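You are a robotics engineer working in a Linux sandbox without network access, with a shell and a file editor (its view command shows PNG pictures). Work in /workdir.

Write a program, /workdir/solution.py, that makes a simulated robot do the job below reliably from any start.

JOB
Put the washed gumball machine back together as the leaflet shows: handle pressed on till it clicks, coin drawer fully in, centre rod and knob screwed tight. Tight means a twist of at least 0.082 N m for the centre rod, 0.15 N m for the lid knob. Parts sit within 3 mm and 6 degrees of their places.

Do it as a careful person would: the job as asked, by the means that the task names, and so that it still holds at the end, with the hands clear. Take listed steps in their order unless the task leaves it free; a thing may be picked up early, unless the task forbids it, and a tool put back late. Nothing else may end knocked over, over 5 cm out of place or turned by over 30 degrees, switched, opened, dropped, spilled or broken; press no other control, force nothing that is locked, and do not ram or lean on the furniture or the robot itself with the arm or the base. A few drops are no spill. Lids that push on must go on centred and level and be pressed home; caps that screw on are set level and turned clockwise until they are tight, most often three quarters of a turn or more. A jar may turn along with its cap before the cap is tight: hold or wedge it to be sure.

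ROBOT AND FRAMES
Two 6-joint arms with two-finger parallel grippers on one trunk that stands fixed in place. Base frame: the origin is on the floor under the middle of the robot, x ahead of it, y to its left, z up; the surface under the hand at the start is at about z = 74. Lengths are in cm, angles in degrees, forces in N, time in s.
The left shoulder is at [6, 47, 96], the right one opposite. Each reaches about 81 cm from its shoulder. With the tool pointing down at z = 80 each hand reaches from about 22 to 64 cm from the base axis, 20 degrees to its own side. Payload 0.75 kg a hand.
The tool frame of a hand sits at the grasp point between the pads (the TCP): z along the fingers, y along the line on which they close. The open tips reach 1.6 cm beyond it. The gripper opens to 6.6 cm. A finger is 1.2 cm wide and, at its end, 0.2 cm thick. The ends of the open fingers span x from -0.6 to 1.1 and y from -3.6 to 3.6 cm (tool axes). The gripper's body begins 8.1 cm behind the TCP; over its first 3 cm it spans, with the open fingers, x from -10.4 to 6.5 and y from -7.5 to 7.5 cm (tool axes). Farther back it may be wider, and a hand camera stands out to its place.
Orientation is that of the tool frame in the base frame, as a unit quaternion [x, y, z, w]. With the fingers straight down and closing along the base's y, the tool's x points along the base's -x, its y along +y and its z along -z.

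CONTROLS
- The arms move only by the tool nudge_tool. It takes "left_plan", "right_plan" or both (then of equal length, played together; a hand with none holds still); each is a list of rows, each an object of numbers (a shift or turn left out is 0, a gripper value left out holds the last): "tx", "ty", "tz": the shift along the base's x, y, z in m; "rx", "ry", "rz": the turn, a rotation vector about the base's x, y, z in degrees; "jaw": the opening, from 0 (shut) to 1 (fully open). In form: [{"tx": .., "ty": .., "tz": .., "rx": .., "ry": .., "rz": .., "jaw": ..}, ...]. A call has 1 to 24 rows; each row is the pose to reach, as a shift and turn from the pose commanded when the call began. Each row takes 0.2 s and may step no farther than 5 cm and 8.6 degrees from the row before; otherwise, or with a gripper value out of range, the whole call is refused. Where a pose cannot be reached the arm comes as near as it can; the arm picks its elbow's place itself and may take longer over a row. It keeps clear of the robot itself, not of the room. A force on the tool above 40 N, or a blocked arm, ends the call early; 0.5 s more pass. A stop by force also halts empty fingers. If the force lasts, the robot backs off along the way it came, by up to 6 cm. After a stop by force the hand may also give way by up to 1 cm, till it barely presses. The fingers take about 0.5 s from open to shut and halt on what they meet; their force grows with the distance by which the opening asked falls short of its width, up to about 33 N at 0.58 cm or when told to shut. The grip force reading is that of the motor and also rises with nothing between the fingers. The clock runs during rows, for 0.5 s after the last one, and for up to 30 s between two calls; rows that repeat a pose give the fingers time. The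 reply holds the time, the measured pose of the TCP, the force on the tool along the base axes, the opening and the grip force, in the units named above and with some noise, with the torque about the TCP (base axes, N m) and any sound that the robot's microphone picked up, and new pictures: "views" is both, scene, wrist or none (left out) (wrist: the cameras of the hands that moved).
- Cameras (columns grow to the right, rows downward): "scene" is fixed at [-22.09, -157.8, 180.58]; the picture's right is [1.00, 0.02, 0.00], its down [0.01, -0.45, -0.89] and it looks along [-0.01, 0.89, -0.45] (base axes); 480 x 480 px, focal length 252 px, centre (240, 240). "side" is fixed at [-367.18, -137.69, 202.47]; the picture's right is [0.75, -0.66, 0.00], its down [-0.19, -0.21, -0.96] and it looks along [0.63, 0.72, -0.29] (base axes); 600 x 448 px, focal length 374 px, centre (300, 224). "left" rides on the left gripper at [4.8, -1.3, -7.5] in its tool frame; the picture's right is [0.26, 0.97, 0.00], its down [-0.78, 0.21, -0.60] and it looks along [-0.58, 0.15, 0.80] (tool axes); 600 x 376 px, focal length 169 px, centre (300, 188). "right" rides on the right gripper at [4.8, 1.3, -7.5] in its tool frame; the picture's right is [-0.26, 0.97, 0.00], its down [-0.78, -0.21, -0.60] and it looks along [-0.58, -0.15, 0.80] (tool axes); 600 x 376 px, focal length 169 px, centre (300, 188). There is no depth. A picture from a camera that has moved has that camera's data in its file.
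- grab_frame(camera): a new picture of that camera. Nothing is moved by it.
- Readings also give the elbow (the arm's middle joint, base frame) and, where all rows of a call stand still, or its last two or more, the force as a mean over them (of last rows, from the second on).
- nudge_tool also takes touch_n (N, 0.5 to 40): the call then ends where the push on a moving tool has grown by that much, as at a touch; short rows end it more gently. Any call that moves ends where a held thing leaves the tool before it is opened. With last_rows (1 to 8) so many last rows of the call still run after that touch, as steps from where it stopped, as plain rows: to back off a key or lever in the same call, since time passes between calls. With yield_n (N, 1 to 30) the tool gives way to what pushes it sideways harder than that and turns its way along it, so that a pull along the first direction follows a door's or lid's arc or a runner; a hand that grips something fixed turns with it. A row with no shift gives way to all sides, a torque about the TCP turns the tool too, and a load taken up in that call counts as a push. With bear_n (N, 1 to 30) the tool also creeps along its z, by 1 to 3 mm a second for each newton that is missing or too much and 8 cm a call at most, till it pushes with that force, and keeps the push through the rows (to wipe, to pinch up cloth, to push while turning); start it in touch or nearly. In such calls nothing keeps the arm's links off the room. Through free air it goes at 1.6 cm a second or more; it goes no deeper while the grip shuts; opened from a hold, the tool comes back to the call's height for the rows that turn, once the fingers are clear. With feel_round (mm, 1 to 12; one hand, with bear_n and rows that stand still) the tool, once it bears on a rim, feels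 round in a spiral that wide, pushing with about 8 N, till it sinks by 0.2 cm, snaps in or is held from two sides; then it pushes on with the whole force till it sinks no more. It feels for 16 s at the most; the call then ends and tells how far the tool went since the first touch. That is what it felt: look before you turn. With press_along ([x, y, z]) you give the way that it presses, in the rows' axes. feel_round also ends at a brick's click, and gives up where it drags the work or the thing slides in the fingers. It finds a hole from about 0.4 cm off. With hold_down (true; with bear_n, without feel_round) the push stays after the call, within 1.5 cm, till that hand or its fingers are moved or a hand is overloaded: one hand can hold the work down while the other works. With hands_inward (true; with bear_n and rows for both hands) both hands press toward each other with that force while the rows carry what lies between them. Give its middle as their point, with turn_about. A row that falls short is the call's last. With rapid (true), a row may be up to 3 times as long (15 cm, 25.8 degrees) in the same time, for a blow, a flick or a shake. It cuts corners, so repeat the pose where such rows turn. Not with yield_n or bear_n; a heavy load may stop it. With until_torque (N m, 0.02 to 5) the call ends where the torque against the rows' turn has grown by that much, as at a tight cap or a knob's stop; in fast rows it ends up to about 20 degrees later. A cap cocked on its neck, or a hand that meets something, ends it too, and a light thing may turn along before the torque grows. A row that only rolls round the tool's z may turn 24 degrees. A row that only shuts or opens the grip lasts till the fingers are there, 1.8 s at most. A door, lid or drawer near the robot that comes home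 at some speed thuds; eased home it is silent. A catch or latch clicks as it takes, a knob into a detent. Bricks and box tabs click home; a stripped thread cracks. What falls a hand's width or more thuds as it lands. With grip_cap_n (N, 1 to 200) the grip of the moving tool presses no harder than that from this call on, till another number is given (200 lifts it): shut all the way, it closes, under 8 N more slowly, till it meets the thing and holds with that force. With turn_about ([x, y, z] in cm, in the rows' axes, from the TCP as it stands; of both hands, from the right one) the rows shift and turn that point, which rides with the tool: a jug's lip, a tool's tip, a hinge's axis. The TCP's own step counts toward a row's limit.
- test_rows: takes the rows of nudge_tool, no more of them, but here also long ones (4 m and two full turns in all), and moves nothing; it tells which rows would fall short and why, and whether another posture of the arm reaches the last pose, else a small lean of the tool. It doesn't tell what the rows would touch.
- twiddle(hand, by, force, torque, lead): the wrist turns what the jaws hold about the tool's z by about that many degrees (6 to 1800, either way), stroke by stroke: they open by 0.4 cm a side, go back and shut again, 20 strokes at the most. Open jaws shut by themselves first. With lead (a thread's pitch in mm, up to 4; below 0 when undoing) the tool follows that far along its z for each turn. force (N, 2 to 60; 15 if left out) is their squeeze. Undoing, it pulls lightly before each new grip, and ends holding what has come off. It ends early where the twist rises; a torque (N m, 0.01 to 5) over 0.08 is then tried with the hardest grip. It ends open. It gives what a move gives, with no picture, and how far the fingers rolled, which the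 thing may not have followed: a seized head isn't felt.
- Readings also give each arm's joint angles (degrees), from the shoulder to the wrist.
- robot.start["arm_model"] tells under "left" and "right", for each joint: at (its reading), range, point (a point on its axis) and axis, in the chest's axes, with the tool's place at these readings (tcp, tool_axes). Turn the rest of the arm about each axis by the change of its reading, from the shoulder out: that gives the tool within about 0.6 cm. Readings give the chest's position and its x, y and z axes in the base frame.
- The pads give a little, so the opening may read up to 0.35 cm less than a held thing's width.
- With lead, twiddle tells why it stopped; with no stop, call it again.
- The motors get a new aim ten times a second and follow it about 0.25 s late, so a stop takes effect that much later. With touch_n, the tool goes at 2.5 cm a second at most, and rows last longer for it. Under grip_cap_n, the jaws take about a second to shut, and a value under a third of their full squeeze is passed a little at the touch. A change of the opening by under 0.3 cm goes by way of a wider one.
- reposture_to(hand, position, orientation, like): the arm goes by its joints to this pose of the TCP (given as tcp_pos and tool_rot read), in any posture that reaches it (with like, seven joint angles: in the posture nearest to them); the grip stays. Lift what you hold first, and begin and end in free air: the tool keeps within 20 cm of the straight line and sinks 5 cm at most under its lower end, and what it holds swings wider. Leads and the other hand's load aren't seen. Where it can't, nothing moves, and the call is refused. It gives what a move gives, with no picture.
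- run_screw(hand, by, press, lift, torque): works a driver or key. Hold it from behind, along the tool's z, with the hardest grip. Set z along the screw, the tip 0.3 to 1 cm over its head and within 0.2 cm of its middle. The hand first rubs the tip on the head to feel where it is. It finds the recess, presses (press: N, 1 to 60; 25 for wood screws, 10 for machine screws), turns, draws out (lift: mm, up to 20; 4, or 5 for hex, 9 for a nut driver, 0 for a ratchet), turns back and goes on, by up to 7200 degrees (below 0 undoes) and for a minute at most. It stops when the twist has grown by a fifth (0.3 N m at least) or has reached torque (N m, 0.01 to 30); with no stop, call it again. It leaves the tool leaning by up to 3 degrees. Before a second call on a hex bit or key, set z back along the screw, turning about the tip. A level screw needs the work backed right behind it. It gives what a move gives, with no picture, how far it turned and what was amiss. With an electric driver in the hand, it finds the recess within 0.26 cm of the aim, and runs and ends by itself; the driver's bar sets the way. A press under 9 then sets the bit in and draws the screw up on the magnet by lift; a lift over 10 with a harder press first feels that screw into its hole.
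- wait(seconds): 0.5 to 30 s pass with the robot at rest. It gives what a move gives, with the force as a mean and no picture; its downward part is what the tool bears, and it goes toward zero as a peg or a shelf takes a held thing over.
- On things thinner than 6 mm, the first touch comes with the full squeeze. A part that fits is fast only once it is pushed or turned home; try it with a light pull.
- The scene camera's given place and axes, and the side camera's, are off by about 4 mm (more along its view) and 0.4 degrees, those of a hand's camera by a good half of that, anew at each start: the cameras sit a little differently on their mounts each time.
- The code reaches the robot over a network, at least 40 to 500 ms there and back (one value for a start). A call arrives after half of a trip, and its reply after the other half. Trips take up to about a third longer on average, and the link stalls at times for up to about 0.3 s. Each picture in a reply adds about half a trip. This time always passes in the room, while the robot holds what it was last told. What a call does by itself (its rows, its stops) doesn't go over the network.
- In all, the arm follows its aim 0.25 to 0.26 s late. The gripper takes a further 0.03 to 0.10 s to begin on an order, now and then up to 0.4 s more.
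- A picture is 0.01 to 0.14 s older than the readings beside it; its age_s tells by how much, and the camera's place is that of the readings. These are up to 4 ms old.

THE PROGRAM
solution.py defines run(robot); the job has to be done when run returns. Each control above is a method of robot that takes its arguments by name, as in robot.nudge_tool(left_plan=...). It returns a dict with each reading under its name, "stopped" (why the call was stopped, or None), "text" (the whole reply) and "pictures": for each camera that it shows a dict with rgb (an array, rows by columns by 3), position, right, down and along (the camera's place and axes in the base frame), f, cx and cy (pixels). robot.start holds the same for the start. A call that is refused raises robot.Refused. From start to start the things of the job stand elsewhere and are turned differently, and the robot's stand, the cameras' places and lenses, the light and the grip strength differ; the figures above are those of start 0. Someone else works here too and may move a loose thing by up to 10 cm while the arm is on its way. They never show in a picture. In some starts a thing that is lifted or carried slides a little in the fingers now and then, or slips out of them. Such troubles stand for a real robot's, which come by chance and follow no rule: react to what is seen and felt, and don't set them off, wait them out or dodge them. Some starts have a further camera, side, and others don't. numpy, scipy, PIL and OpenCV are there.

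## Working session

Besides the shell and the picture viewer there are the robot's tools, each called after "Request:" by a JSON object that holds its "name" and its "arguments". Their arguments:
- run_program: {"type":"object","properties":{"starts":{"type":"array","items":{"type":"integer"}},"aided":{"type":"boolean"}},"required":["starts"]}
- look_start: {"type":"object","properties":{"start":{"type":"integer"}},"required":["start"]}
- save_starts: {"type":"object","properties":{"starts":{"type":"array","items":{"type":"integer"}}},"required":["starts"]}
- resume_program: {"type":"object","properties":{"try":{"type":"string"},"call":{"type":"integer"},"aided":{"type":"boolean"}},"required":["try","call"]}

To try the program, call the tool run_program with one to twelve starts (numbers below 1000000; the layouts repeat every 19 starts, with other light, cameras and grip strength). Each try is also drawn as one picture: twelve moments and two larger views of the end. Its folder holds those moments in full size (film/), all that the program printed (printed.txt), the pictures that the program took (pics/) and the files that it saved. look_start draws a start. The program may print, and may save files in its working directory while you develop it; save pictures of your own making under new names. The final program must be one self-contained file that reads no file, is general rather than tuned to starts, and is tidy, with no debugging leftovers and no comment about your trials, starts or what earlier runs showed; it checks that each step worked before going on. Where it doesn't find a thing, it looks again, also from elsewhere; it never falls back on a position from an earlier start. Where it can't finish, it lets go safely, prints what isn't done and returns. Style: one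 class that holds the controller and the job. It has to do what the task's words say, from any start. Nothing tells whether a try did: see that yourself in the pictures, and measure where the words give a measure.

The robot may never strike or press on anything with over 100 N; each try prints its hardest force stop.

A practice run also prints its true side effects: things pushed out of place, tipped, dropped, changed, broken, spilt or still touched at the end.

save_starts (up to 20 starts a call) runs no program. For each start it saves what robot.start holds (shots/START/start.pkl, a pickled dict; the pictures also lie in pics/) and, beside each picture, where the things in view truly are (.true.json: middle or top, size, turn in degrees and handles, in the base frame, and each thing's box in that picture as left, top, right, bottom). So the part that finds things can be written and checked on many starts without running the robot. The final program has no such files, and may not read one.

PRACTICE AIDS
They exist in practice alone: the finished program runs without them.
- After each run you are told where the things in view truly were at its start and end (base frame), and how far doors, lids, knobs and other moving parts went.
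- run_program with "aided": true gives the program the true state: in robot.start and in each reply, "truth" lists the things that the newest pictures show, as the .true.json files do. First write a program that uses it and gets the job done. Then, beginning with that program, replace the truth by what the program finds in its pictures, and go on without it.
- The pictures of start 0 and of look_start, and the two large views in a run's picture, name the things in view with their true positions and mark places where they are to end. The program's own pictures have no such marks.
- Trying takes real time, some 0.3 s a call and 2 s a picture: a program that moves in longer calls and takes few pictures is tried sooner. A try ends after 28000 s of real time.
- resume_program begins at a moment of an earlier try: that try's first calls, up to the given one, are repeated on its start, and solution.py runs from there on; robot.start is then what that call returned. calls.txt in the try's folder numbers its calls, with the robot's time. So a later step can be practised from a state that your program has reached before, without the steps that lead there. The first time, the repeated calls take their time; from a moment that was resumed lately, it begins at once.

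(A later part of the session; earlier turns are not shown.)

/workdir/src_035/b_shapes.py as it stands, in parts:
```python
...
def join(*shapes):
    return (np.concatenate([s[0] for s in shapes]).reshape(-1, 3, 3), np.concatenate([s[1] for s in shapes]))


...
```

Request:
{"name": "run_program", "arguments": {"starts": [68,73,69,71,79,80,81,82,83,84,85,86], "aided": true}}

```text
start 68: the program ran to its end; ended at 1701 s after 830 calls; force stops 2, the hardest at 40 N; side effects: none; picture: runs/037_start68/film.png
truly, at the start (base frame, cm): gumball machine body middle [43.6, -10.3, 78.5], turned -146.0 degrees; coin drawer middle [64.4, -5.8, 75.3], turned 158.0 degrees; gumball chute middle [31.4, 8.8, 75.7], turned 72.0 degrees; coin plate middle [36.2, -30.2, 74.8], turned -11.0 degrees; dispensing wheel middle [48.2, 22.3, 75.0], turned 91.0 degrees; baffle plate middle [51.6, -32.0, 74.7], turned -150.0 degrees; globe ring middle [67.8, 43.6, 74.8], turned 154.0 degrees; gumball globe middle [63.6, 10.2, 79.0], turned 24.0 degrees; globe lid middle [37.2, 39.4, 75.1], turned 166.0 degrees; turning handle middle [37.8, 3.9, 75.2], turned -99.0 degrees; centre rod middle [58.0, -19.2, 81.9], turned -85.0 degrees; lid knob middle [70.0, -23.9, 74.9], turned -84.0 degrees; rod rest middle [58.0, -19.2, 75.5], turned -85.0 degrees
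truly, at the end (base frame, cm): gumball machine body middle [33.2, -4.1, 78.5], turned -145.0 degrees; dispensing wheel middle [33.4, -4.5, 81.2], turned -25.0 degrees; baffle plate middle [33.4, -4.5, 82.9], turned -146.0 degrees; globe ring middle [33.5, -4.5, 83.4], turned 67.0 degrees; gumball globe middle [33.6, -4.5, 88.3], turned 19.0 degrees; globe lid middle [33.5, -4.5, 93.7], turned 37.0 degrees; centre rod middle [33.4, -4.5, 88.6], turned 86.0 degrees; lid knob middle [33.4, -4.5, 95.8], turned 179.0 degrees
T120 the body is not where it was
T1346 the lid slipped out of the fingers

start 73: the program ran to its end; ended at 1942 s after 771 calls; force stops 0; side effects: none; picture: runs/037_start73/film.png
truly, at the start (base frame, cm): gumball machine body middle [33.0, 9.8, 78.5], turned -84.0 degrees; coin drawer middle [30.4, -12.0, 75.3], turned 14.0 degrees; gumball chute middle [39.8, -2.9, 75.7], turned -123.0 degrees; coin plate middle [43.8, -17.2, 74.8], turned 163.0 degrees; dispensing wheel middle [49.7, 10.9, 75.0], turned -177.0 degrees; baffle plate middle [48.9, -38.3, 74.7], turned -88.0 degrees; globe ring middle [51.0, 40.5, 74.8], turned -109.0 degrees; gumball globe middle [64.4, 9.8, 79.0], turned -171.0 degrees; globe lid middle [49.8, 26.4, 75.1], turned 174.0 degrees; turning handle middle [39.0, -10.5, 75.2], turned 52.0 degrees; centre rod middle [43.3, -25.8, 81.9], turned -95.0 degrees; lid knob middle [35.8, -33.3, 74.9], turned 73.0 degrees; rod rest middle [43.3, -25.8, 75.5], turned -95.0 degrees
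truly, at the end (base frame, cm): gumball machine body middle [34.2, 7.6, 78.5], turned 136.0 degrees; dispensing wheel middle [34.0, 7.2, 81.2], turned 136.0 degrees; baffle plate middle [34.0, 7.3, 82.9], turned 136.0 degrees; globe ring middle [34.0, 7.3, 83.4], turned -174.0 degrees; gumball globe middle [34.0, 7.4, 88.3], turned -157.0 degrees; globe lid middle [34.0, 7.4, 93.7], turned 129.0 degrees; lid knob middle [34.0, 7.3, 95.8], turned 96.0 degrees; folded teal t-shirt middle [37.1, 64.0, 77.1], turned -89.0 degrees

start 69: the program ran to its end; ended at 1338 s after 672 calls; force stops 0; side effects: none; picture: runs/037_start69/film.png
truly, at the start (base frame, cm): gumball machine body middle [63.7, -18.8, 78.5], turned 71.0 degrees; coin drawer middle [49.2, -54.8, 75.3], turned -15.0 degrees; gumball chute middle [45.8, -45.3, 75.7], turned 13.0 degrees; coin plate middle [45.2, -33.4, 74.8], turned 133.0 degrees; dispensing wheel middle [36.1, -1.0, 75.0], turned -7.0 degrees; baffle plate middle [64.5, -59.2, 74.7], turned 138.0 degrees; globe ring middle [58.7, 23.5, 74.8], turned -169.0 degrees; gumball globe middle [57.3, 4.5, 79.0], turned 20.0 degrees; globe lid middle [34.7, 16.3, 75.1], turned 161.0 degrees; turning handle middle [38.5, -34.3, 75.2], turned -61.0 degrees; centre rod middle [59.3, -34.2, 81.9], turned -69.0 degrees; lid knob middle [31.8, -55.4, 74.9], turned -153.0 degrees; rod rest middle [59.3, -34.2, 75.5], turned -69.0 degrees
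truly, at the end (base frame, cm): gumball machine body middle [37.5, -14.0, 78.5], turned 15.0 degrees; coin drawer middle [41.3, -12.5, 75.9], turned 15.0 degrees; gumball chute middle [39.2, -20.4, 76.3], turned 15.0 degrees; coin plate middle [39.1, -19.8, 80.4], turned 15.0 degrees; dispensing wheel middle [37.4, -13.6, 81.2], turned 15.0 degrees; baffle plate middle [37.5, -13.6, 82.9], turned -165.0 degrees; globe ring middle [37.4, -13.6, 83.4], turned 107.0 degrees; gumball globe middle [37.4, -13.6, 88.3], turned 59.0 degrees; globe lid middle [37.5, -13.6, 93.7], turned 81.0 degrees; turning handle middle [39.4, -20.8, 79.5], turned 15.0 degrees; centre rod middle [37.4, -13.6, 88.6], turned 108.0 degrees; lid knob middle [37.4, -13.6, 95.8], turned 5.0 degrees; folded teal t-shirt middle [42.1, 44.0, 77.1], turned -89.0 degrees; folded teal t-shirt middle [42.0, 43.2, 75.0], turned -91.0 degrees
T545 the dispensing wheel slipped out of the fingers

start 71: the program ran to its end; ended at 1765 s after 831 calls; force stops 1, the hardest at 40 N; side effects: none; picture: runs/037_start71/film.png
truly, at the start (base frame, cm): gumball machine body middle [42.5, -9.7, 78.5], turned 106.0 degrees; coin drawer middle [58.6, -7.6, 75.3], turned 9.0 degrees; gumball chute middle [32.0, 11.4, 75.7], turned -22.0 degrees; coin plate middle [50.3, -26.5, 74.8], turned -160.0 degrees; dispensing wheel middle [50.0, 19.3, 75.0], turned 120.0 degrees; baffle plate middle [37.5, -33.3, 74.7], turned -61.0 degrees; globe ring middle [68.6, 44.1, 74.8], turned -102.0 degrees; gumball globe middle [68.1, 16.6, 79.0], turned -152.0 degrees; globe lid middle [41.6, 39.9, 75.1], turned -49.0 degrees; turning handle middle [55.6, -18.2, 75.2], turned -178.0 degrees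; centre rod middle [64.8, -18.2, 81.9], turned -89.0 degrees; lid knob middle [30.8, -13.9, 74.9], turned -38.0 degrees; rod rest middle [64.8, -18.2, 75.5], turned -89.0 degrees
truly, at the end (base frame, cm): gumball machine body middle [34.4, -4.6, 78.5], turned 58.0 degrees; coin drawer middle [36.1, -1.2, 75.9], turned 59.0 degrees; gumball chute middle [40.0, -8.0, 76.3], turned 58.0 degrees; coin plate middle [39.5, -7.7, 80.4], turned 58.0 degrees; dispensing wheel middle [34.0, -4.5, 81.2], turned 179.0 degrees; baffle plate middle [34.0, -4.4, 82.9], turned -122.0 degrees; globe ring middle [34.1, -4.4, 83.4], turned -162.0 degrees; gumball globe middle [34.1, -4.3, 88.3], turned -171.0 degrees; globe lid middle [34.0, -4.3, 93.7], turned 7.0 degrees; turning handle middle [40.4, -8.3, 79.5], turned 58.0 degrees; centre rod middle [34.0, -4.4, 88.6], turned 154.0 degrees; lid knob middle [34.0, -4.4, 95.8], turned -156.0 degrees
T283 the coin drawer slipped out of the fingers
T1454 the lid knob is not where it was

start 79: the program ran to its end; ended at 1821 s after 788 calls; force stops 0; side effects: none; picture: runs/037_start79/film.png
truly, at the start (base frame, cm): gumball machine body middle [58.3, -2.9, 78.5], turned 112.0 degrees; coin drawer middle [28.8, -11.1, 75.3], turned -115.0 degrees; gumball chute middle [45.0, 11.4, 75.7], turned -28.0 degrees; coin plate middle [28.5, 6.0, 74.8], turned 90.0 degrees; dispensing wheel middle [33.1, 16.6, 75.0], turned 86.0 degrees; baffle plate middle [49.2, -32.0, 74.7], turned 53.0 degrees; globe ring middle [60.1, 39.3, 74.8], turned 108.0 degrees; gumball globe middle [58.5, 16.1, 79.0], turned 136.0 degrees; globe lid middle [35.2, 34.7, 75.1], turned -46.0 degrees; turning handle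 middle [37.1, -13.6, 75.2], turned -69.0 degrees; centre rod middle [47.2, -18.8, 81.9], turned -100.0 degrees; lid knob middle [34.3, -26.8, 74.9], turned -132.0 degrees; rod rest middle [47.2, -18.8, 75.5], turned -100.0 degrees
truly, at the end (base frame, cm): gumball machine body middle [34.0, -7.8, 78.5], turned 145.0 degrees; coin drawer middle [30.5, -5.8, 75.9], turned 145.0 degrees; coin plate middle [37.5, -2.9, 80.4], turned 145.0 degrees; dispensing wheel middle [33.8, -8.1, 81.2], turned 145.0 degrees; baffle plate middle [33.8, -8.0, 82.9], turned -35.0 degrees; globe ring middle [33.8, -8.1, 83.4], turned -7.0 degrees; gumball globe middle [33.8, -8.1, 88.3], turned 149.0 degrees; globe lid middle [33.8, -8.0, 93.7], turned 148.0 degrees; turning handle middle [38.1, -2.0, 79.5], turned 145.0 degrees; centre rod middle [33.8, -8.1, 88.6], turned 59.0 degrees; lid knob middle [33.8, -8.1, 95.8], turned -44.0 degrees
T358 the coin drawer is not where it was

start 80: the program ran to its end; ended at 1767 s after 838 calls; force stops 0; side effects: none; picture: runs/037_start80/film.png
truly, at the start (base frame, cm): gumball machine body middle [27.2, 0.5, 78.5], turned -161.0 degrees; coin drawer middle [33.1, 16.5, 75.3], turned 70.0 degrees; gumball chute middle [44.2, 41.3, 75.7], turned 118.0 degrees; coin plate middle [34.4, -26.1, 74.8], turned 55.0 degrees; dispensing wheel middle [38.9, 55.2, 75.0], turned -83.0 degrees; baffle plate middle [52.8, -27.8, 74.7], turned 163.0 degrees; globe ring middle [65.7, 36.8, 74.8], turned -76.0 degrees; gumball globe middle [48.2, 23.5, 79.0], turned 57.0 degrees; globe lid middle [30.5, 38.3, 75.1], turned -163.0 degrees; turning handle middle [42.7, 2.9, 75.2], turned 167.0 degrees; centre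 rod middle [40.3, -16.9, 81.9], turned -69.0 degrees; lid knob middle [47.6, -16.9, 74.9], turned -110.0 degrees; rod rest middle [40.3, -16.9, 75.5], turned -69.0 degrees; leaflet middle [78.4, 6.1, 87.3], turned -86.0 degrees
truly, at the end (base frame, cm): gumball machine body middle [28.3, 4.7, 78.5], turned 28.0 degrees; coin plate middle [31.1, -0.6, 80.4], turned 28.0 degrees; dispensing wheel middle [28.1, 5.0, 81.2], turned 29.0 degrees; baffle plate middle [28.1, 5.1, 82.9], turned -151.0 degrees; globe ring middle [28.2, 5.0, 83.4], turned -113.0 degrees; gumball globe middle [28.2, 5.1, 88.3], turned -82.0 degrees; globe lid middle [28.2, 5.1, 93.7], turned -78.0 degrees; turning handle middle [31.6, -1.5, 79.5], turned 28.0 degrees; lid knob middle [28.1, 5.1, 95.8], turned -177.0 degrees
T1122 the globe ring is not where it was
T1215 the globe was missed
T1240 the globe was missed

start 81: the program ran to its end; ended at 1519 s after 710 calls; force stops 0; side effects: none; picture: runs/037_start81/film.png
truly, at the start (base frame, cm): gumball machine body middle [45.8, -15.0, 78.5], turned -55.0 degrees; coin drawer middle [40.5, -33.9, 75.3], turned -99.0 degrees; gumball chute middle [60.4, 17.6, 75.7], turned 134.0 degrees; coin plate middle [33.2, -20.6, 74.8], turned 99.0 degrees; dispensing wheel middle [42.2, 6.4, 75.0], turned -4.0 degrees; baffle plate middle [69.2, -45.0, 74.7], turned 177.0 degrees; globe ring middle [51.3, 34.2, 74.8], turned 179.0 degrees; gumball globe middle [57.5, 5.9, 79.0], turned 173.0 degrees; globe lid middle [36.5, 20.6, 75.1], turned -120.0 degrees; turning handle middle [39.0, -43.4, 75.2], turned -104.0 degrees; centre rod middle [66.4, -22.1, 81.9], turned -74.0 degrees; lid knob middle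 [52.5, -48.3, 74.9], turned 160.0 degrees
truly, at the end (base frame, cm): gumball machine body middle [34.4, -7.9, 78.5], turned 27.0 degrees; coin drawer middle [37.7, -5.7, 75.9], turned 27.0 degrees; gumball chute middle [37.5, -13.7, 76.3], turned 27.0 degrees; coin plate middle [37.2, -13.2, 80.4], turned 27.0 degrees; dispensing wheel middle [34.2, -7.5, 81.2], turned 27.0 degrees; baffle plate middle [34.2, -7.5, 82.9], turned -153.0 degrees; globe ring middle [34.3, -7.4, 83.4], turned 65.0 degrees; gumball globe middle [34.3, -7.5, 88.3], turned 142.0 degrees; globe lid middle [34.3, -7.4, 93.7], turned 107.0 degrees; turning handle middle [37.7, -14.1, 79.5], turned 27.0 degrees; centre rod middle [34.2, -7.5, 88.6], turned 55.0 degrees; lid knob middle [34.2, -7.5, 95.8], turned -171.0 degrees; folded teal t-shirt middle [42.1, 54.0, 77.1], turned -89.0 degrees; folded teal t-shirt middle [42.0, 53.2, 75.0], turned -91.0 degrees

start 82: the program ran to its end; ended at 1405 s after 682 calls; force stops 0; side effects: none; picture: runs/037_start82/film.png
truly, at the start (base frame, cm): gumball machine body middle [47.1, -11.0, 78.5], turned -65.0 degrees; coin drawer middle [69.5, -30.7, 75.3], turned -117.0 degrees; gumball chute middle [34.0, -12.7, 75.7], turned -85.0 degrees; coin plate middle [60.4, -19.3, 74.8], turned -10.0 degrees; dispensing wheel middle [38.8, 7.0, 75.0], turned -7.0 degrees; baffle plate middle [43.2, -42.2, 74.7], turned 164.0 degrees; globe ring middle [55.4, 32.0, 74.8], turned -165.0 degrees; gumball globe middle [61.3, 13.0, 79.0], turned 155.0 degrees; globe lid middle [36.9, 26.1, 75.1], turned -109.0 degrees; turning handle middle [46.7, -28.3, 75.2], turned -150.0 degrees; centre rod middle [55.3, -28.4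, 81.9], turned -77.0 degrees; lid knob middle [38.0, -25.4, 74.9], turned 124.0 degrees; rod rest middle [55.3, -28.4, 75.5], turned -77.0 degrees
truly, at the end (base frame, cm): gumball machine body middle [33.8, -7.8, 78.5], turned -117.0 degrees; coin drawer middle [32.4, -11.5, 75.9], turned -117.0 degrees; dispensing wheel middle [34.2, -8.0, 81.2], turned -118.0 degrees; baffle plate middle [34.2, -8.0, 82.9], turned 63.0 degrees; globe ring middle [34.1, -8.0, 83.4], turned 74.0 degrees; gumball globe middle [34.1, -8.0, 88.3], turned 101.0 degrees; globe lid middle [34.1, -8.0, 93.7], turned -47.0 degrees; centre rod middle [34.2, -8.0, 88.6], turned -5.0 degrees; lid knob middle [34.2, -8.0, 95.8], turned -161.0 degrees; folded teal t-shirt middle [42.1, 54.0, 77.1], turned -89.0 degrees; folded teal t-shirt middle [42.0, 53.2, 75.0], turned -91.0 degrees

start 83: the program ran to its end; ended at 1497 s after 752 calls; force stops 2, the hardest at 40 N; side effects: none; picture: runs/037_start83/film.png
truly, at the start (base frame, cm): gumball machine body middle [64.7, -9.7, 78.5], turned 76.0 degrees; coin drawer middle [41.4, -18.8, 75.3], turned -89.0 degrees; gumball chute middle [46.7, -4.0, 75.7], turned 61.0 degrees; coin plate middle [38.2, 0.0, 74.8], turned 108.0 degrees; dispensing wheel middle [35.1, 15.4, 75.0], turned -178.0 degrees; baffle plate middle [69.3, -38.8, 74.7], turned 28.0 degrees; globe ring middle [61.9, 29.8, 74.8], turned -124.0 degrees; gumball globe middle [57.3, 9.2, 79.0], turned -166.0 degrees; globe lid middle [40.3, 31.4, 75.1], turned -34.0 degrees; turning handle middle [33.6, -19.0, 75.2], turned 156.0 degrees; centre rod middle [61.5, -22.5, 81.9], turned -75.0 degrees; lid knob middle [53.5, -16.3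, 74.9], turned 85.0 degrees; rod rest middle [61.5, -22.5, 75.5], turned -75.0 degrees
truly, at the end (base frame, cm): gumball machine body middle [34.0, -5.4, 78.5], turned -109.0 degrees; coin drawer middle [33.1, -9.2, 75.9], turned -110.0 degrees; gumball chute middle [27.7, -3.2, 76.3], turned -110.0 degrees; coin plate middle [28.3, -3.5, 80.4], turned -109.0 degrees; dispensing wheel middle [34.3, -5.7, 81.2], turned -110.0 degrees; baffle plate middle [34.4, -5.6, 82.9], turned 70.0 degrees; globe ring middle [34.3, -5.5, 83.4], turned 165.0 degrees; gumball globe middle [34.2, -5.5, 88.3], turned 140.0 degrees; globe lid middle [34.2, -5.6, 93.7], turned 179.0 degrees; turning handle middle [27.3, -3.1, 79.5], turned -109.0 degrees; centre rod middle [34.3, -5.6, 88.6], turned 84.0 degrees; lid knob middle [34.3, -5.6, 95.8], turned 78.0 degrees; folded teal t-shirt middle [42.1, 59.0, 77.1], turned -89.0 degrees; folded teal t-shirt middle [42.0, 58.2, 75.0], turned -91.0 degrees
T1258 the lid knob is not where it was

start 84: the program ran to its end; ended at 1805 s after 815 calls; force stops 1, the hardest at 40 N; side effects: none; picture: runs/037_start84/film.png
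truly, at the start (base frame, cm): gumball machine body middle [52.4, -10.8, 78.5], turned -97.0 degrees; coin drawer middle [63.3, -29.6, 75.3], turned -69.0 degrees; gumball chute middle [37.6, 10.9, 75.7], turned -22.0 degrees; coin plate middle [38.3, -7.7, 74.8], turned 154.0 degrees; dispensing wheel middle [52.5, 10.5, 75.0], turned -81.0 degrees; baffle plate middle [57.5, -42.8, 74.7], turned 176.0 degrees; globe ring middle [59.5, 31.5, 74.8], turned -114.0 degrees; gumball globe middle [74.1, 12.0, 79.0], turned 180.0 degrees; globe lid middle [45.4, 23.0, 75.1], turned -82.0 degrees; turning handle middle [52.2, -31.2, 75.2], turned -173.0 degrees; centre rod middle [74.6, -20.4, 81.9], turned -68.0 degrees; lid knob middle [40.8, -44.7, 74.9], turned 115.0 degrees
truly, at the end (base frame, cm): gumball machine body middle [38.7, -10.3, 78.5], turned -127.0 degrees; coin drawer middle [36.7, -13.6, 75.9], turned -127.0 degrees; coin plate middle [33.9, -6.6, 80.4], turned -127.0 degrees; dispensing wheel middle [39.0, -10.4, 81.2], turned -127.0 degrees; baffle plate middle [39.1, -10.5, 82.9], turned -128.0 degrees; globe ring middle [39.0, -10.5, 83.4], turned -137.0 degrees; gumball globe middle [38.9, -10.4, 88.3], turned 173.0 degrees; globe lid middle [39.0, -10.5, 93.7], turned -32.0 degrees; centre rod middle [39.0, -10.5, 88.6], turned 159.0 degrees; lid knob middle [39.0, -10.5, 95.8], turned -107.0 degrees; folded teal t-shirt middle [47.1, 59.0, 77.1], turned -89.0 degrees
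T1339 the globe slipped out of the fingers

start 85: the program ran to its end; ended at 1535 s after 664 calls; force stops 0; side effects: none; picture: runs/037_start85/film.png
truly, at the start (base frame, cm): gumball machine body middle [51.8, -14.8, 78.5], turned 20.0 degrees; coin drawer middle [30.9, -14.7, 75.3], turned 174.0 degrees; gumball chute middle [36.0, 2.1, 75.7], turned -116.0 degrees; coin plate middle [39.5, -49.0, 74.8], turned -129.0 degrees; dispensing wheel middle [29.0, 13.2, 75.0], turned -31.0 degrees; baffle plate middle [27.5, -39.3, 74.7], turned 106.0 degrees; globe ring middle [57.0, 18.5, 74.8], turned -18.0 degrees; gumball globe middle [58.8, 0.9, 79.0], turned 92.0 degrees; globe lid middle [36.7, 27.5, 75.1], turned -97.0 degrees; turning handle middle [27.3, -0.1, 75.2], turned 73.0 degrees; centre rod middle [38.0, -22.3, 81.9], turned -85.0 degrees; lid knob middle [51.4, -34.1, 74.9], turned 64.0 degrees; rod rest middle [38.0, -22.3, 75.5], turned -85.0 degrees
truly, at the end (base frame, cm): gumball machine body middle [34.4, -4.9, 78.5], turned -92.0 degrees; coin drawer middle [34.7, -8.8, 75.9], turned -92.0 degrees; coin plate middle [28.4, -4.7, 80.4], turned -92.0 degrees; dispensing wheel middle [34.9, -4.9, 81.2], turned 27.0 degrees; baffle plate middle [34.9, -5.0, 82.9], turned -92.0 degrees; globe ring middle [34.8, -4.9, 83.4], turned -48.0 degrees; gumball globe middle [34.8, -5.0, 88.3], turned 32.0 degrees; globe lid middle [34.8, -5.0, 93.7], turned -27.0 degrees; centre rod middle [34.8, -4.9, 88.6], turned 161.0 degrees; lid knob middle [34.8, -4.9, 95.8], turned 46.0 degrees; folded teal t-shirt middle [32.1, 54.0, 77.1], turned -89.0 degrees; folded teal t-shirt middle [32.0, 53.2, 75.0], turned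 -91.0 degrees

start 86: the program ran to its end; ended at 1608 s after 702 calls; force stops 0; side effects: none; picture: runs/037_start86/film.png
truly, at the start (base frame, cm): gumball machine body middle [39.9, -12.9, 78.5], turned -1.0 degrees; coin drawer middle [57.6, -1.3, 75.3], turned 68.0 degrees; gumball chute middle [40.8, 26.2, 75.7], turned 79.0 degrees; coin plate middle [37.2, -30.7, 74.8], turned 47.0 degrees; dispensing wheel middle [30.4, 15.1, 75.0], turned 22.0 degrees; baffle plate middle [52.7, -32.5, 74.7], turned -36.0 degrees; globe ring middle [64.5, 38.9, 74.8], turned 112.0 degrees; gumball globe middle [54.1, 20.5, 79.0], turned -44.0 degrees; globe lid middle [37.2, 40.0, 75.1], turned -18.0 degrees; turning handle middle [26.8, 5.2, 75.2], turned -157.0 degrees; centre rod middle [53.1, -20.0, 81.9], turned -81.0 degrees; rod rest middle [53.1, -20.0, 75.5], turned -81.0 degrees
truly, at the end (base frame, cm): gumball machine body middle [31.0, -7.7, 78.5], turned 46.0 degrees; coin drawer middle [33.5, -4.6, 75.9], turned 46.0 degrees; gumball chute middle [35.7, -12.3, 76.3], turned 46.0 degrees; coin plate middle [35.3, -11.9, 80.4], turned 46.0 degrees; dispensing wheel middle [30.8, -7.4, 81.2], turned 165.0 degrees; baffle plate middle [30.7, -7.4, 82.9], turned 46.0 degrees; globe ring middle [30.8, -7.5, 83.4], turned 56.0 degrees; gumball globe middle [26.0, 18.5, 79.0], turned -163.0 degrees; globe lid middle [37.2, 40.0, 75.1], turned -18.0 degrees; turning handle middle [36.0, -12.6, 79.5], turned 46.0 degrees; lid knob middle [48.3, -1.9, 74.9], turned -130.0 degrees
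T472 the coin plate is not where it was
T1137 the globe slipped out of the fingers
T1203 the globe is not where it was
T1264 the globe is not where it was
T1295 the globe is not where it was
T1471 the globe is nowhere to be seen
T1532 the globe is not where it was
T1563 the globe is not where it was
T1597 the globe is not where it was
Not done: globe, lid, lid knob
```

```bash
cd /workdir; awk '/INSTALL globe/{f=1} f' runs/037_start86/notes.txt | grep -v -E "head pan|offset|   fit|out of reach" | cut -c1-170 | head -70
```

```text
[1107 c530 p130] INSTALL globe
[1107 c530 p130]   take globe left lean 30.00 cost 2.99
[1130 c541 p132]     gap 0.42 of 0.30
[1132 c543 p133]   fetched globe hold [-0.08 -1.15  0.49 -7.62  0.96  2.77]
[1132 c544 p133]   <nudge_tool> stopped in row 11 (left hand): the held thing left the tool; the commanded pose is now the measured one
[1137 c544 p133]   gaps [2.3, 0.02]
[1137 c544 p133] TROUBLE the globe slipped out of the fingers lose < lose < lose_hold < command < send
[1143 c548 p133] FIND globe
[1146 c550 p134]      examine [47.61  8.29] worth 0.14 ev -56.91 lie [0] 0.77
[1146 c550 p134]   identify globe False
[1150 c552 p135]      examine [42.5 23. ] worth 0.16 ev -22.69 lie [0] 0.01
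[1150 c552 p135]      examine [47.61  8.29] worth 0.14 ev -121.52 lie [0] 0.39
[1150 c552 p135]   identify globe False
[1162 c555 p136]      examine [41.5 23.5] worth 0.18 ev -38.93 lie [0] -0.74
[1162 c555 p136]      examine [47.61  8.29] worth 0.13 ev -143.29 lie [0] 0.48
[1162 c555 p136]   identify globe False
[1167 c557 p137]      examine [41.5 23. ] worth 0.18 ev -50.81 lie [0] 0.23
[1167 c557 p137]      examine [47.61  8.29] worth 0.13 ev -158.29 lie [0] 0.18
[1167 c557 p137]   identify globe False
[1174 c559 p138]      examine [30. 18.] worth 0.25 ev -22.81 lie [0] 1.73
[1174 c559 p138]      examine [28.5 26.5] worth 0.28 ev -2.03 lie [0] 3.40
[1174 c559 p138]      examine [41.5 23.5] worth 0.16 ev -66.36 lie [0] -1.66
[1174 c559 p138]      examine [47.61  8.29] worth 0.12 ev -165.65 lie [0] 1.09
[1174 c559 p138]   identify globe False
[1179 c561 p139]      examine [30. 18.] worth 0.25 ev -22.81 lie [0] 1.73
[1179 c561 p139]      examine [28.5 26.5] worth 0.28 ev -2.03 lie [0] 3.40
[1179 c561 p139]      examine [41.5 23.5] worth 0.16 ev -66.36 lie [0] -1.66
[1179 c561 p139]      examine [47.61  8.29] worth 0.12 ev -165.65 lie [0] 1.09
[1179 c561 p139]   identify globe False
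[1192 c564 p140]      examine [29.  18.5] worth 0.36 ev 22.94 lie [0] 3.20
[1192 c564 p140]      examine [41.5 23.5] worth 0.18 ev -57.22 lie [0] -1.17
[1192 c564 p140]      examine [47.61  8.29] worth 0.12 ev -165.65 lie [0] 1.09
[1192 c564 p140]   identify globe False lie [0] [25.43 19.68] 4.41 views [133, 134, 135, 136, 137, 138, 139] cpu 1.86
[1192 c564 p140]   found [25.43 19.68 73.63] 4.41
[1192 c564 p140]    truth globe [26.0, 18.5, 79.0] yaw -163.00 tilt 180 [74.0, 84.0]
[1192 c564 p140] INSTALL globe
[1192 c564 p140]   take globe left lean 30.00 cost 2.83
[1203 c566 p141]   gaps [0.0, 2.51]
[1203 c566 p141] TROUBLE the globe is not where it was lose < lose < sight < take < take
[1208 c569 p141] FIND body
[1220 c573 p142]      examine [30.71 -7.19] worth 0.58 ev 139.30 lie [0] 46.26
[1220 c573 p142]   identify body True lie [0] [30.77 -7.21] 46.26 views [141] cpu 5.54
[1220 c573 p142]   found [30.77 -7.21 73.63] 46.26
[1220 c573 p142]    truth body [31.0, -7.7, 78.5] yaw 46.00 tilt 0 [74.0, 83.0]
[1220 c573 p142] FIND globe
[1238 c577 p143]      examine [29.  18.5] worth 0.35 ev 18.99 lie [0] -7.26
[1238 c577 p143]      examine [25.43 19.69] worth 0.34 ev 15.99 lie [0] -6.95
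[1238 c577 p143]   identify globe False lie [0] [29.  18.5] -7.26 views [141, 142] cpu 0.41
[1243 c579 p144]      examine [29.  18.5] worth 0.34 ev 25.05 lie [0] -7.02
[1243 c579 p144]      examine [26. 10.] worth 0.25 ev -13.93 lie [0] 2.02
[1243 c579 p144]   identify globe False lie [0] [29.  18.5] -7.02 views [141, 142, 143] cpu 0.79
[1247 c581 p145]      examine [28.5 19. ] worth 0.34 ev 35.59 lie [0] -2.72
[1247 c581 p145]   identify globe False lie [0] [28.5 19. ] -2.72 views [141, 142, 143, 144] cpu 0.71
[1250 c583 p146]      examine [28. 19.] worth 0.36 ev 50.20 lie [0] 4.48
[1250 c583 p146]   identify globe False lie [0] [26.24 18.66] 6.06 views [141, 142, 143, 144, 145] cpu 0.89
[1250 c583 p146]   found [26.24 18.66 73.64] 6.06
[1250 c583 p146]    truth globe [26.0, 18.5, 79.0] yaw -163.00 tilt 180 [74.0, 84.0]
[1250 c583 p146] INSTALL globe
[1250 c583 p146]   take globe left lean 30.00 cost 2.84
[1264 c586 p147]   gaps [0.0, 2.52]
[1264 c586 p147] TROUBLE the globe is not where it was lose < lose < sight < take < take
[1269 c589 p147] FIND globe
[1273 c591 p148]      examine [29.5 20.5] worth 0.28 ev -4.91 lie [0] -3.02
[1273 c591 p148]      examine [32.5 24.5] worth 0.14 ev -47.65 lie [0] 0.87
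[1273 c591 p148]      examine [31.5 12. ] worth 0.20 ev -9.45 lie [0] -4.88
[1273 c591 p148]      examine [26.24 18.66] worth 0.36 ev 22.61 lie [0] 2.35
[1273 c591 p148]   identify globe False lie [0] [26.22 18.67] 2.33 views [147] cpu 0.85
[1276 c593 p149]      examine [29.5 20. ] worth 0.29 ev -3.36 lie [0] -2.22
[1276 c593 p149]      examine [32.5 25. ] worth 0.16 ev -92.12 lie [0] -7.56
[1276 c593 p149]      examine [31.5 13. ] worth 0.18 ev -28.68 lie [0] -0.55
```

```bash
cd /workdir; for s in 68 71 83 84; do echo == $s; grep -v -E "head pan|examine|   fit|out of reach" runs/037_start$s/notes.txt | grep -B3 -A1 "passed its limit" | cut -c1-170; done; echo == 80; awk '/INSTALL globe/{f=1} f' runs/037_start80/notes.txt | grep -v -E "head pan|offset|   fit|examine" | cut -c1-170 | head -24
```

```text
== 68
[505 c222 p64]      offset <genexpr> [-0.01 -0.03  7.62] [-0.1 -0.  -0.1] [-3. -8. -2.]
[505 c222 p64]      offset push_home [-0.01 -0.03  7.62] [-0.1 -0.  -0.1] [-3. -8. -2.]
[519 c232 p69]      offset push_home [0.02 0.06 0.27] [ 0.4  0.  -0.1] [ -4. -10.   3.]
[519 c233 p69]   <nudge_tool> stopped in row 7 (left hand): the force on the tool passed its limit at 40 N ; the commanded pose is now the measured one
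[522 c234 p70]      offset push_home [0.04 0.04 0.23] [ 0.2 -0.2 -0.2] [-1. -1.  2.]
[523 c236 p70]   <nudge_tool> stopped in row 6 (left hand): the force on the tool passed its limit at 40 N ; the commanded pose is now the measured one
[525 c237 p71]      offset push_home [0.02 0.04 0.19] [ 0.1  0.  -0. ] [-0. -1.  2.]
== 71
[1506 c714 p170]   fetched knob hold [ 0.01 -0.01 -0.03  0.34 -0.06  0.02]
[1543 c727 p172]     stroke True 298.92 z 23.36 gap 2.43
[1578 c743 p173]     stroke True 298.82 z 23.14 gap 2.43
[1579 c745 p173]   <nudge_tool> stopped in row 5 (right hand): the force on the tool passed its limit at 40 N ; the commanded pose is now the measured one
[1611 c757 p174]     stroke True 300.84 z 22.95 gap 2.51
== 83
[221 c85 p28] DRAG right [49.6  -6.07] 38.97 13.32
[221 c85 p28]   take body right lean 40.00 cost 13.32
[238 c96 p30]     gap 0.92 of 0.70
[252 c105 p34]   <nudge_tool> stopped in row 6 (right hand): the force on the tool passed its limit at 40 N ; the commanded pose is now the measured one
[260 c110 p35]   now [50.32 -7.25] 35.17
--
[1276 c643 p157]     gap 2.42 of 2.56
[1279 c645 p158]   fetched knob hold [ 0.01 -0.02  0.08 -1.12 -0.35 -0.09]
[1312 c660 p160]     stroke True 303.97 z 23.04 gap 2.40
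[1313 c662 p160]   <nudge_tool> stopped in row 3 (right hand): the force on the tool passed its limit at 40 N ; the commanded pose is now the measured one
[1346 c675 p161]     stroke True 295.43 z 23.15 gap 2.49
== 84
[922 c427 p111] DONE baffle
[922 c427 p111] INSTALL rod
[922 c427 p111]   take rod right lean -47.00 cost 8.12
[937 c434 p113]   <nudge_tool> stopped in row 4 (right hand): the force on the tool passed its limit at 40 N ; the commanded pose is now the measured one
[947 c440 p113]     gap 1.11 of 1.21
== 80
[1185 c566 p144] INSTALL globe
[1185 c566 p144]   take globe left lean 30.00 cost 2.65
[1215 c577 p146]   gaps [2.93, 0.69]
[1215 c577 p146] TROUBLE the globe was missed lose < lose < take < take < pick
[1220 c580 p146] FIND globe
[1224 c582 p147]   identify globe True lie [0] [55.17 51.32] 0.17 views [146] cpu 0.32
[1224 c582 p147]   found [55.17 51.32 74.  ] 0.17
[1224 c582 p147]    truth globe [55.3, 51.5, 79.0] yaw 107.00 tilt 0 [74.0, 84.0]
[1224 c582 p147] INSTALL globe
[1224 c582 p147]   take globe left lean 30.00 cost 2.65
[1240 c590 p149]   gaps [2.93, 0.66]
[1240 c590 p149] TROUBLE the globe was missed lose < lose < take < take < pick
[1245 c593 p149] FIND body
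[1250 c595 p150]   identify body True lie [0] [28.61  4.42] 32.47 views [149] cpu 7.12
[1250 c595 p150]   found [28.61  4.42 73.99] 32.47
[1250 c595 p150]    truth body [28.8, 4.0, 78.5] yaw 32.00 tilt 0 [74.0, 83.0]
[1250 c595 p150] FIND globe
[1262 c597 p151]   identify globe True lie [0] [55.55 51.32] 1.43 views [149, 150] cpu 0.33
[1262 c597 p151]   found [55.55 51.32 73.99] 1.43
[1262 c597 p151]    truth globe [55.7, 51.5, 79.0] yaw 109.00 tilt 0 [74.0, 84.0]
[1262 c597 p151] INSTALL globe
[1262 c597 p151]   take globe left lean 30.00 cost 2.67
[1281 c605 p153]     gap 0.64 of 0.30
[1284 c607 p154]   fetched globe hold [ 0.08 -1.43  0.72 -9.07 -0.93 -2.83]
```

```bash
cd /workdir; export OMP_NUM_THREADS=1; grep -n "^PINCH" src/*.py; python - <<'E'
import glob,re
rows=[]
for f in sorted(glob.glob('runs/0[23][0-9]_start*/notes.txt')):
    if f[5:8] not in ('029','031','034','035','036','037'): continue
    L=[l for l in open(f).read().split('\n') if not re.search('   fit |offset|examine|out of reach',l)]
    for i,l in enumerate(L):
        m=re.search(r'take globe (\w+) lean (\S+)',l)
        if m:
            rest=' '.join(L[i+1:i+6]); g=re.search(r'gap (\S+) of 0.30',L[i+1]+L[i+2]); h=re.search(r'fetched globe hold \[(.*?)\]',rest)
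            rows.append((float(m[2]),g and float(g[1]),h and round(float(h[1].split()[3])),'SLIP' if 'globe slipped' in rest else 'MISS' if 'globe was missed' in rest else '',f[5:-10].replace('_start','s')))
for lean in sorted({r[0] for r in rows}):
    print(lean,'; '.join('%s/%s%s'%(r[1],r[2],' '+r[3]+' '+r[4] if r[3] else '') for r in rows if r[0]==lean and (r[1] or r[3])))
E
grep -h -c "slipped out" runs/03[1467]_start*/printed.txt | tr '\n' ' '; echo; grep -h "slipped out" runs/0{29,31,34,36,37}_start*/printed.txt | cut -d' ' -f2- | sort | uniq -c; for r in 036_start78 037_start84; do grep -v -E "head pan|offset|   fit|examine|out of reach" runs/$r/notes.txt | grep -B5 -A5 "globe slipped" | cut -c1-150; done
```

```text
src/d_arm.py:13:PINCH = np.array([0.35, 0, 1.0])  # where the fingertips hold a thing, in the tool's frame
0.0 0.37/None; 0.36/None
10.0 0.31/None; 0.29/None; 0.35/None; 0.33/0; 0.33/0; 0.27/None; 0.37/0; 0.3/-1; 0.31/None; 0.36/None
20.0 0.39/-2; 0.31/-2; 0.38/None; 0.26/-3; 0.47/-6; 0.36/None; 0.37/-1
30.0 0.4/-6; 0.46/-2; 0.36/-5; 0.41/-6; 0.43/-4; 0.36/-5; 0.44/-5; 0.45/-7; 0.41/-3; 0.44/-6; 0.42/-5; 0.45/-7; 0.4/None SLIP 034s63; 0.32/-5; 0.35/-7; 0.43/-7; 0.39/-2; 0.45/-4; 0.48/-7; 0.34/-1; 0.49/-2; 0.41/-3; 0.41/-5; 0.53/-6; 0.39/-5 SLIP 036s78; 0.38/None SLIP 036s78; 0.41/-4; None/None MISS 037s80; None/None MISS 037s80; 0.64/-9; 0.37/-3; 0.42/-8 SLIP 037s86
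40.0 None/None MISS 031s50; None/None MISS 031s50; 0.42/None; 0.4/-2; 0.4/-3; 0.37/-1; 0.39/-3; 0.42/-3; 0.42/-3; 0.42/-3; 0.41/-4; 0.4/-3; 0.42/-4; 0.42/-4; 0.43/-4; 0.57/-7; 0.39/-3; 0.38/-4; 0.32/-2; 0.41/-6
47.0 None/None MISS 035s5; 0.47/0; 0.43/-3
54.0 0.4/0; 0.43/2; 0.44/1 SLIP 037s84
1 1 0 0 1 1 1 2 1 0 0 1 2 0 0 0 1 0 0 0 2 0 1 0 0 0 0 0 0 0 0 2 1 1 1 0 0 0 0 0 0 1 0 1 
      1 the chute slipped out of the fingers
      2 the coin drawer slipped out of the fingers
      3 the coin plate slipped out of the fingers
      4 the dispensing wheel slipped out of the fingers
      2 the globe ring slipped out of the fingers
      5 the globe slipped out of the fingers
      3 the lid knob slipped out of the fingers
      2 the lid slipped out of the fingers
[1316 c541 p129]   take globe left lean 30.00 cost 2.15
[1338 c550 p131]     gap 0.39 of 0.30
[1341 c552 p132]   fetched globe hold [-0.   -0.69  0.28 -4.67 -0.69 -2.06]
[1341 c553 p132]   <nudge_tool> stopped in row 10 (left hand): the held thing left the tool; the commanded pose is now the measured one
[1345 c553 p132]   gaps [2.29, 0.01]
[1345 c553 p132] TROUBLE the globe slipped out of the fingers lose < lose < lose_hold < command < send
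[1345 c553 p132] FIND globe
[1355 c557 p133]   identify globe True lie [0] [52.7  22.27] -5.61 views [132] cpu 0.53
[1355 c557 p133]   found [52.7  22.27 73.95] -5.61
[1355 c557 p133]    truth globe [53.1, 22.7, 79.0] yaw 65.00 tilt 0 [74.0, 84.0]
[1355 c557 p133] INSTALL globe
[1355 c557 p133]   take globe left lean 30.00 cost 2.13
[1382 c569 p135]     gap 0.38 of 0.30
[1382 c570 p135]   <nudge_tool> stopped in row 9 (left hand): the held thing left the tool; the commanded pose is now the measured one
[1385 c570 p135]   gaps [2.29, 0.0]
[1385 c570 p135] TROUBLE the globe slipped out of the fingers lose < lose < lose_hold < command < send
[1393 c574 p135] FIND body
[1406 c578 p136]   identify body False lie [0] [33.82 -4.27] -126.54 views [135] cpu 6.69
[1417 c580 p137]   identify body True lie [0] [33.85 -4.27] -126.45 views [135, 136] cpu 9.30
[1417 c580 p137]   found [33.85 -4.27 73.95] -126.45
[1417 c580 p137]    truth body [33.9, -3.6, 78.5] yaw -126.00 tilt 0 [74.0, 83.0]
[1305 c592 p139]   take globe left lean 54.00 cost 6.18
[1331 c604 p141]     gap 0.44 of 0.30
[1334 c606 p142]   fetched globe hold [-0.59  0.19 -0.36  0.6   4.32  0.55]
[1334 c607 p142]   <nudge_tool> heard: thud / stopped in row 13 (left hand): the held thing left the tool; the commanded pose is now the measured one
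[1339 c607 p142]   gaps [2.27, 0.0]
[1339 c607 p142] TROUBLE the globe slipped out of the fingers lose < lose < lose_hold < command < send
[1339 c607 p142] FIND globe
[1353 c612 p143]   identify globe True lie [0] [58.41  0.92] 0.11 views [142] cpu 0.70
[1353 c612 p143]   found [58.41  0.92 73.85] 0.11
[1353 c612 p143]    truth globe [58.5, -0.4, 79.0] yaw 139.00 tilt 0 [74.0, 84.0]
[1353 c612 p143] INSTALL globe
```

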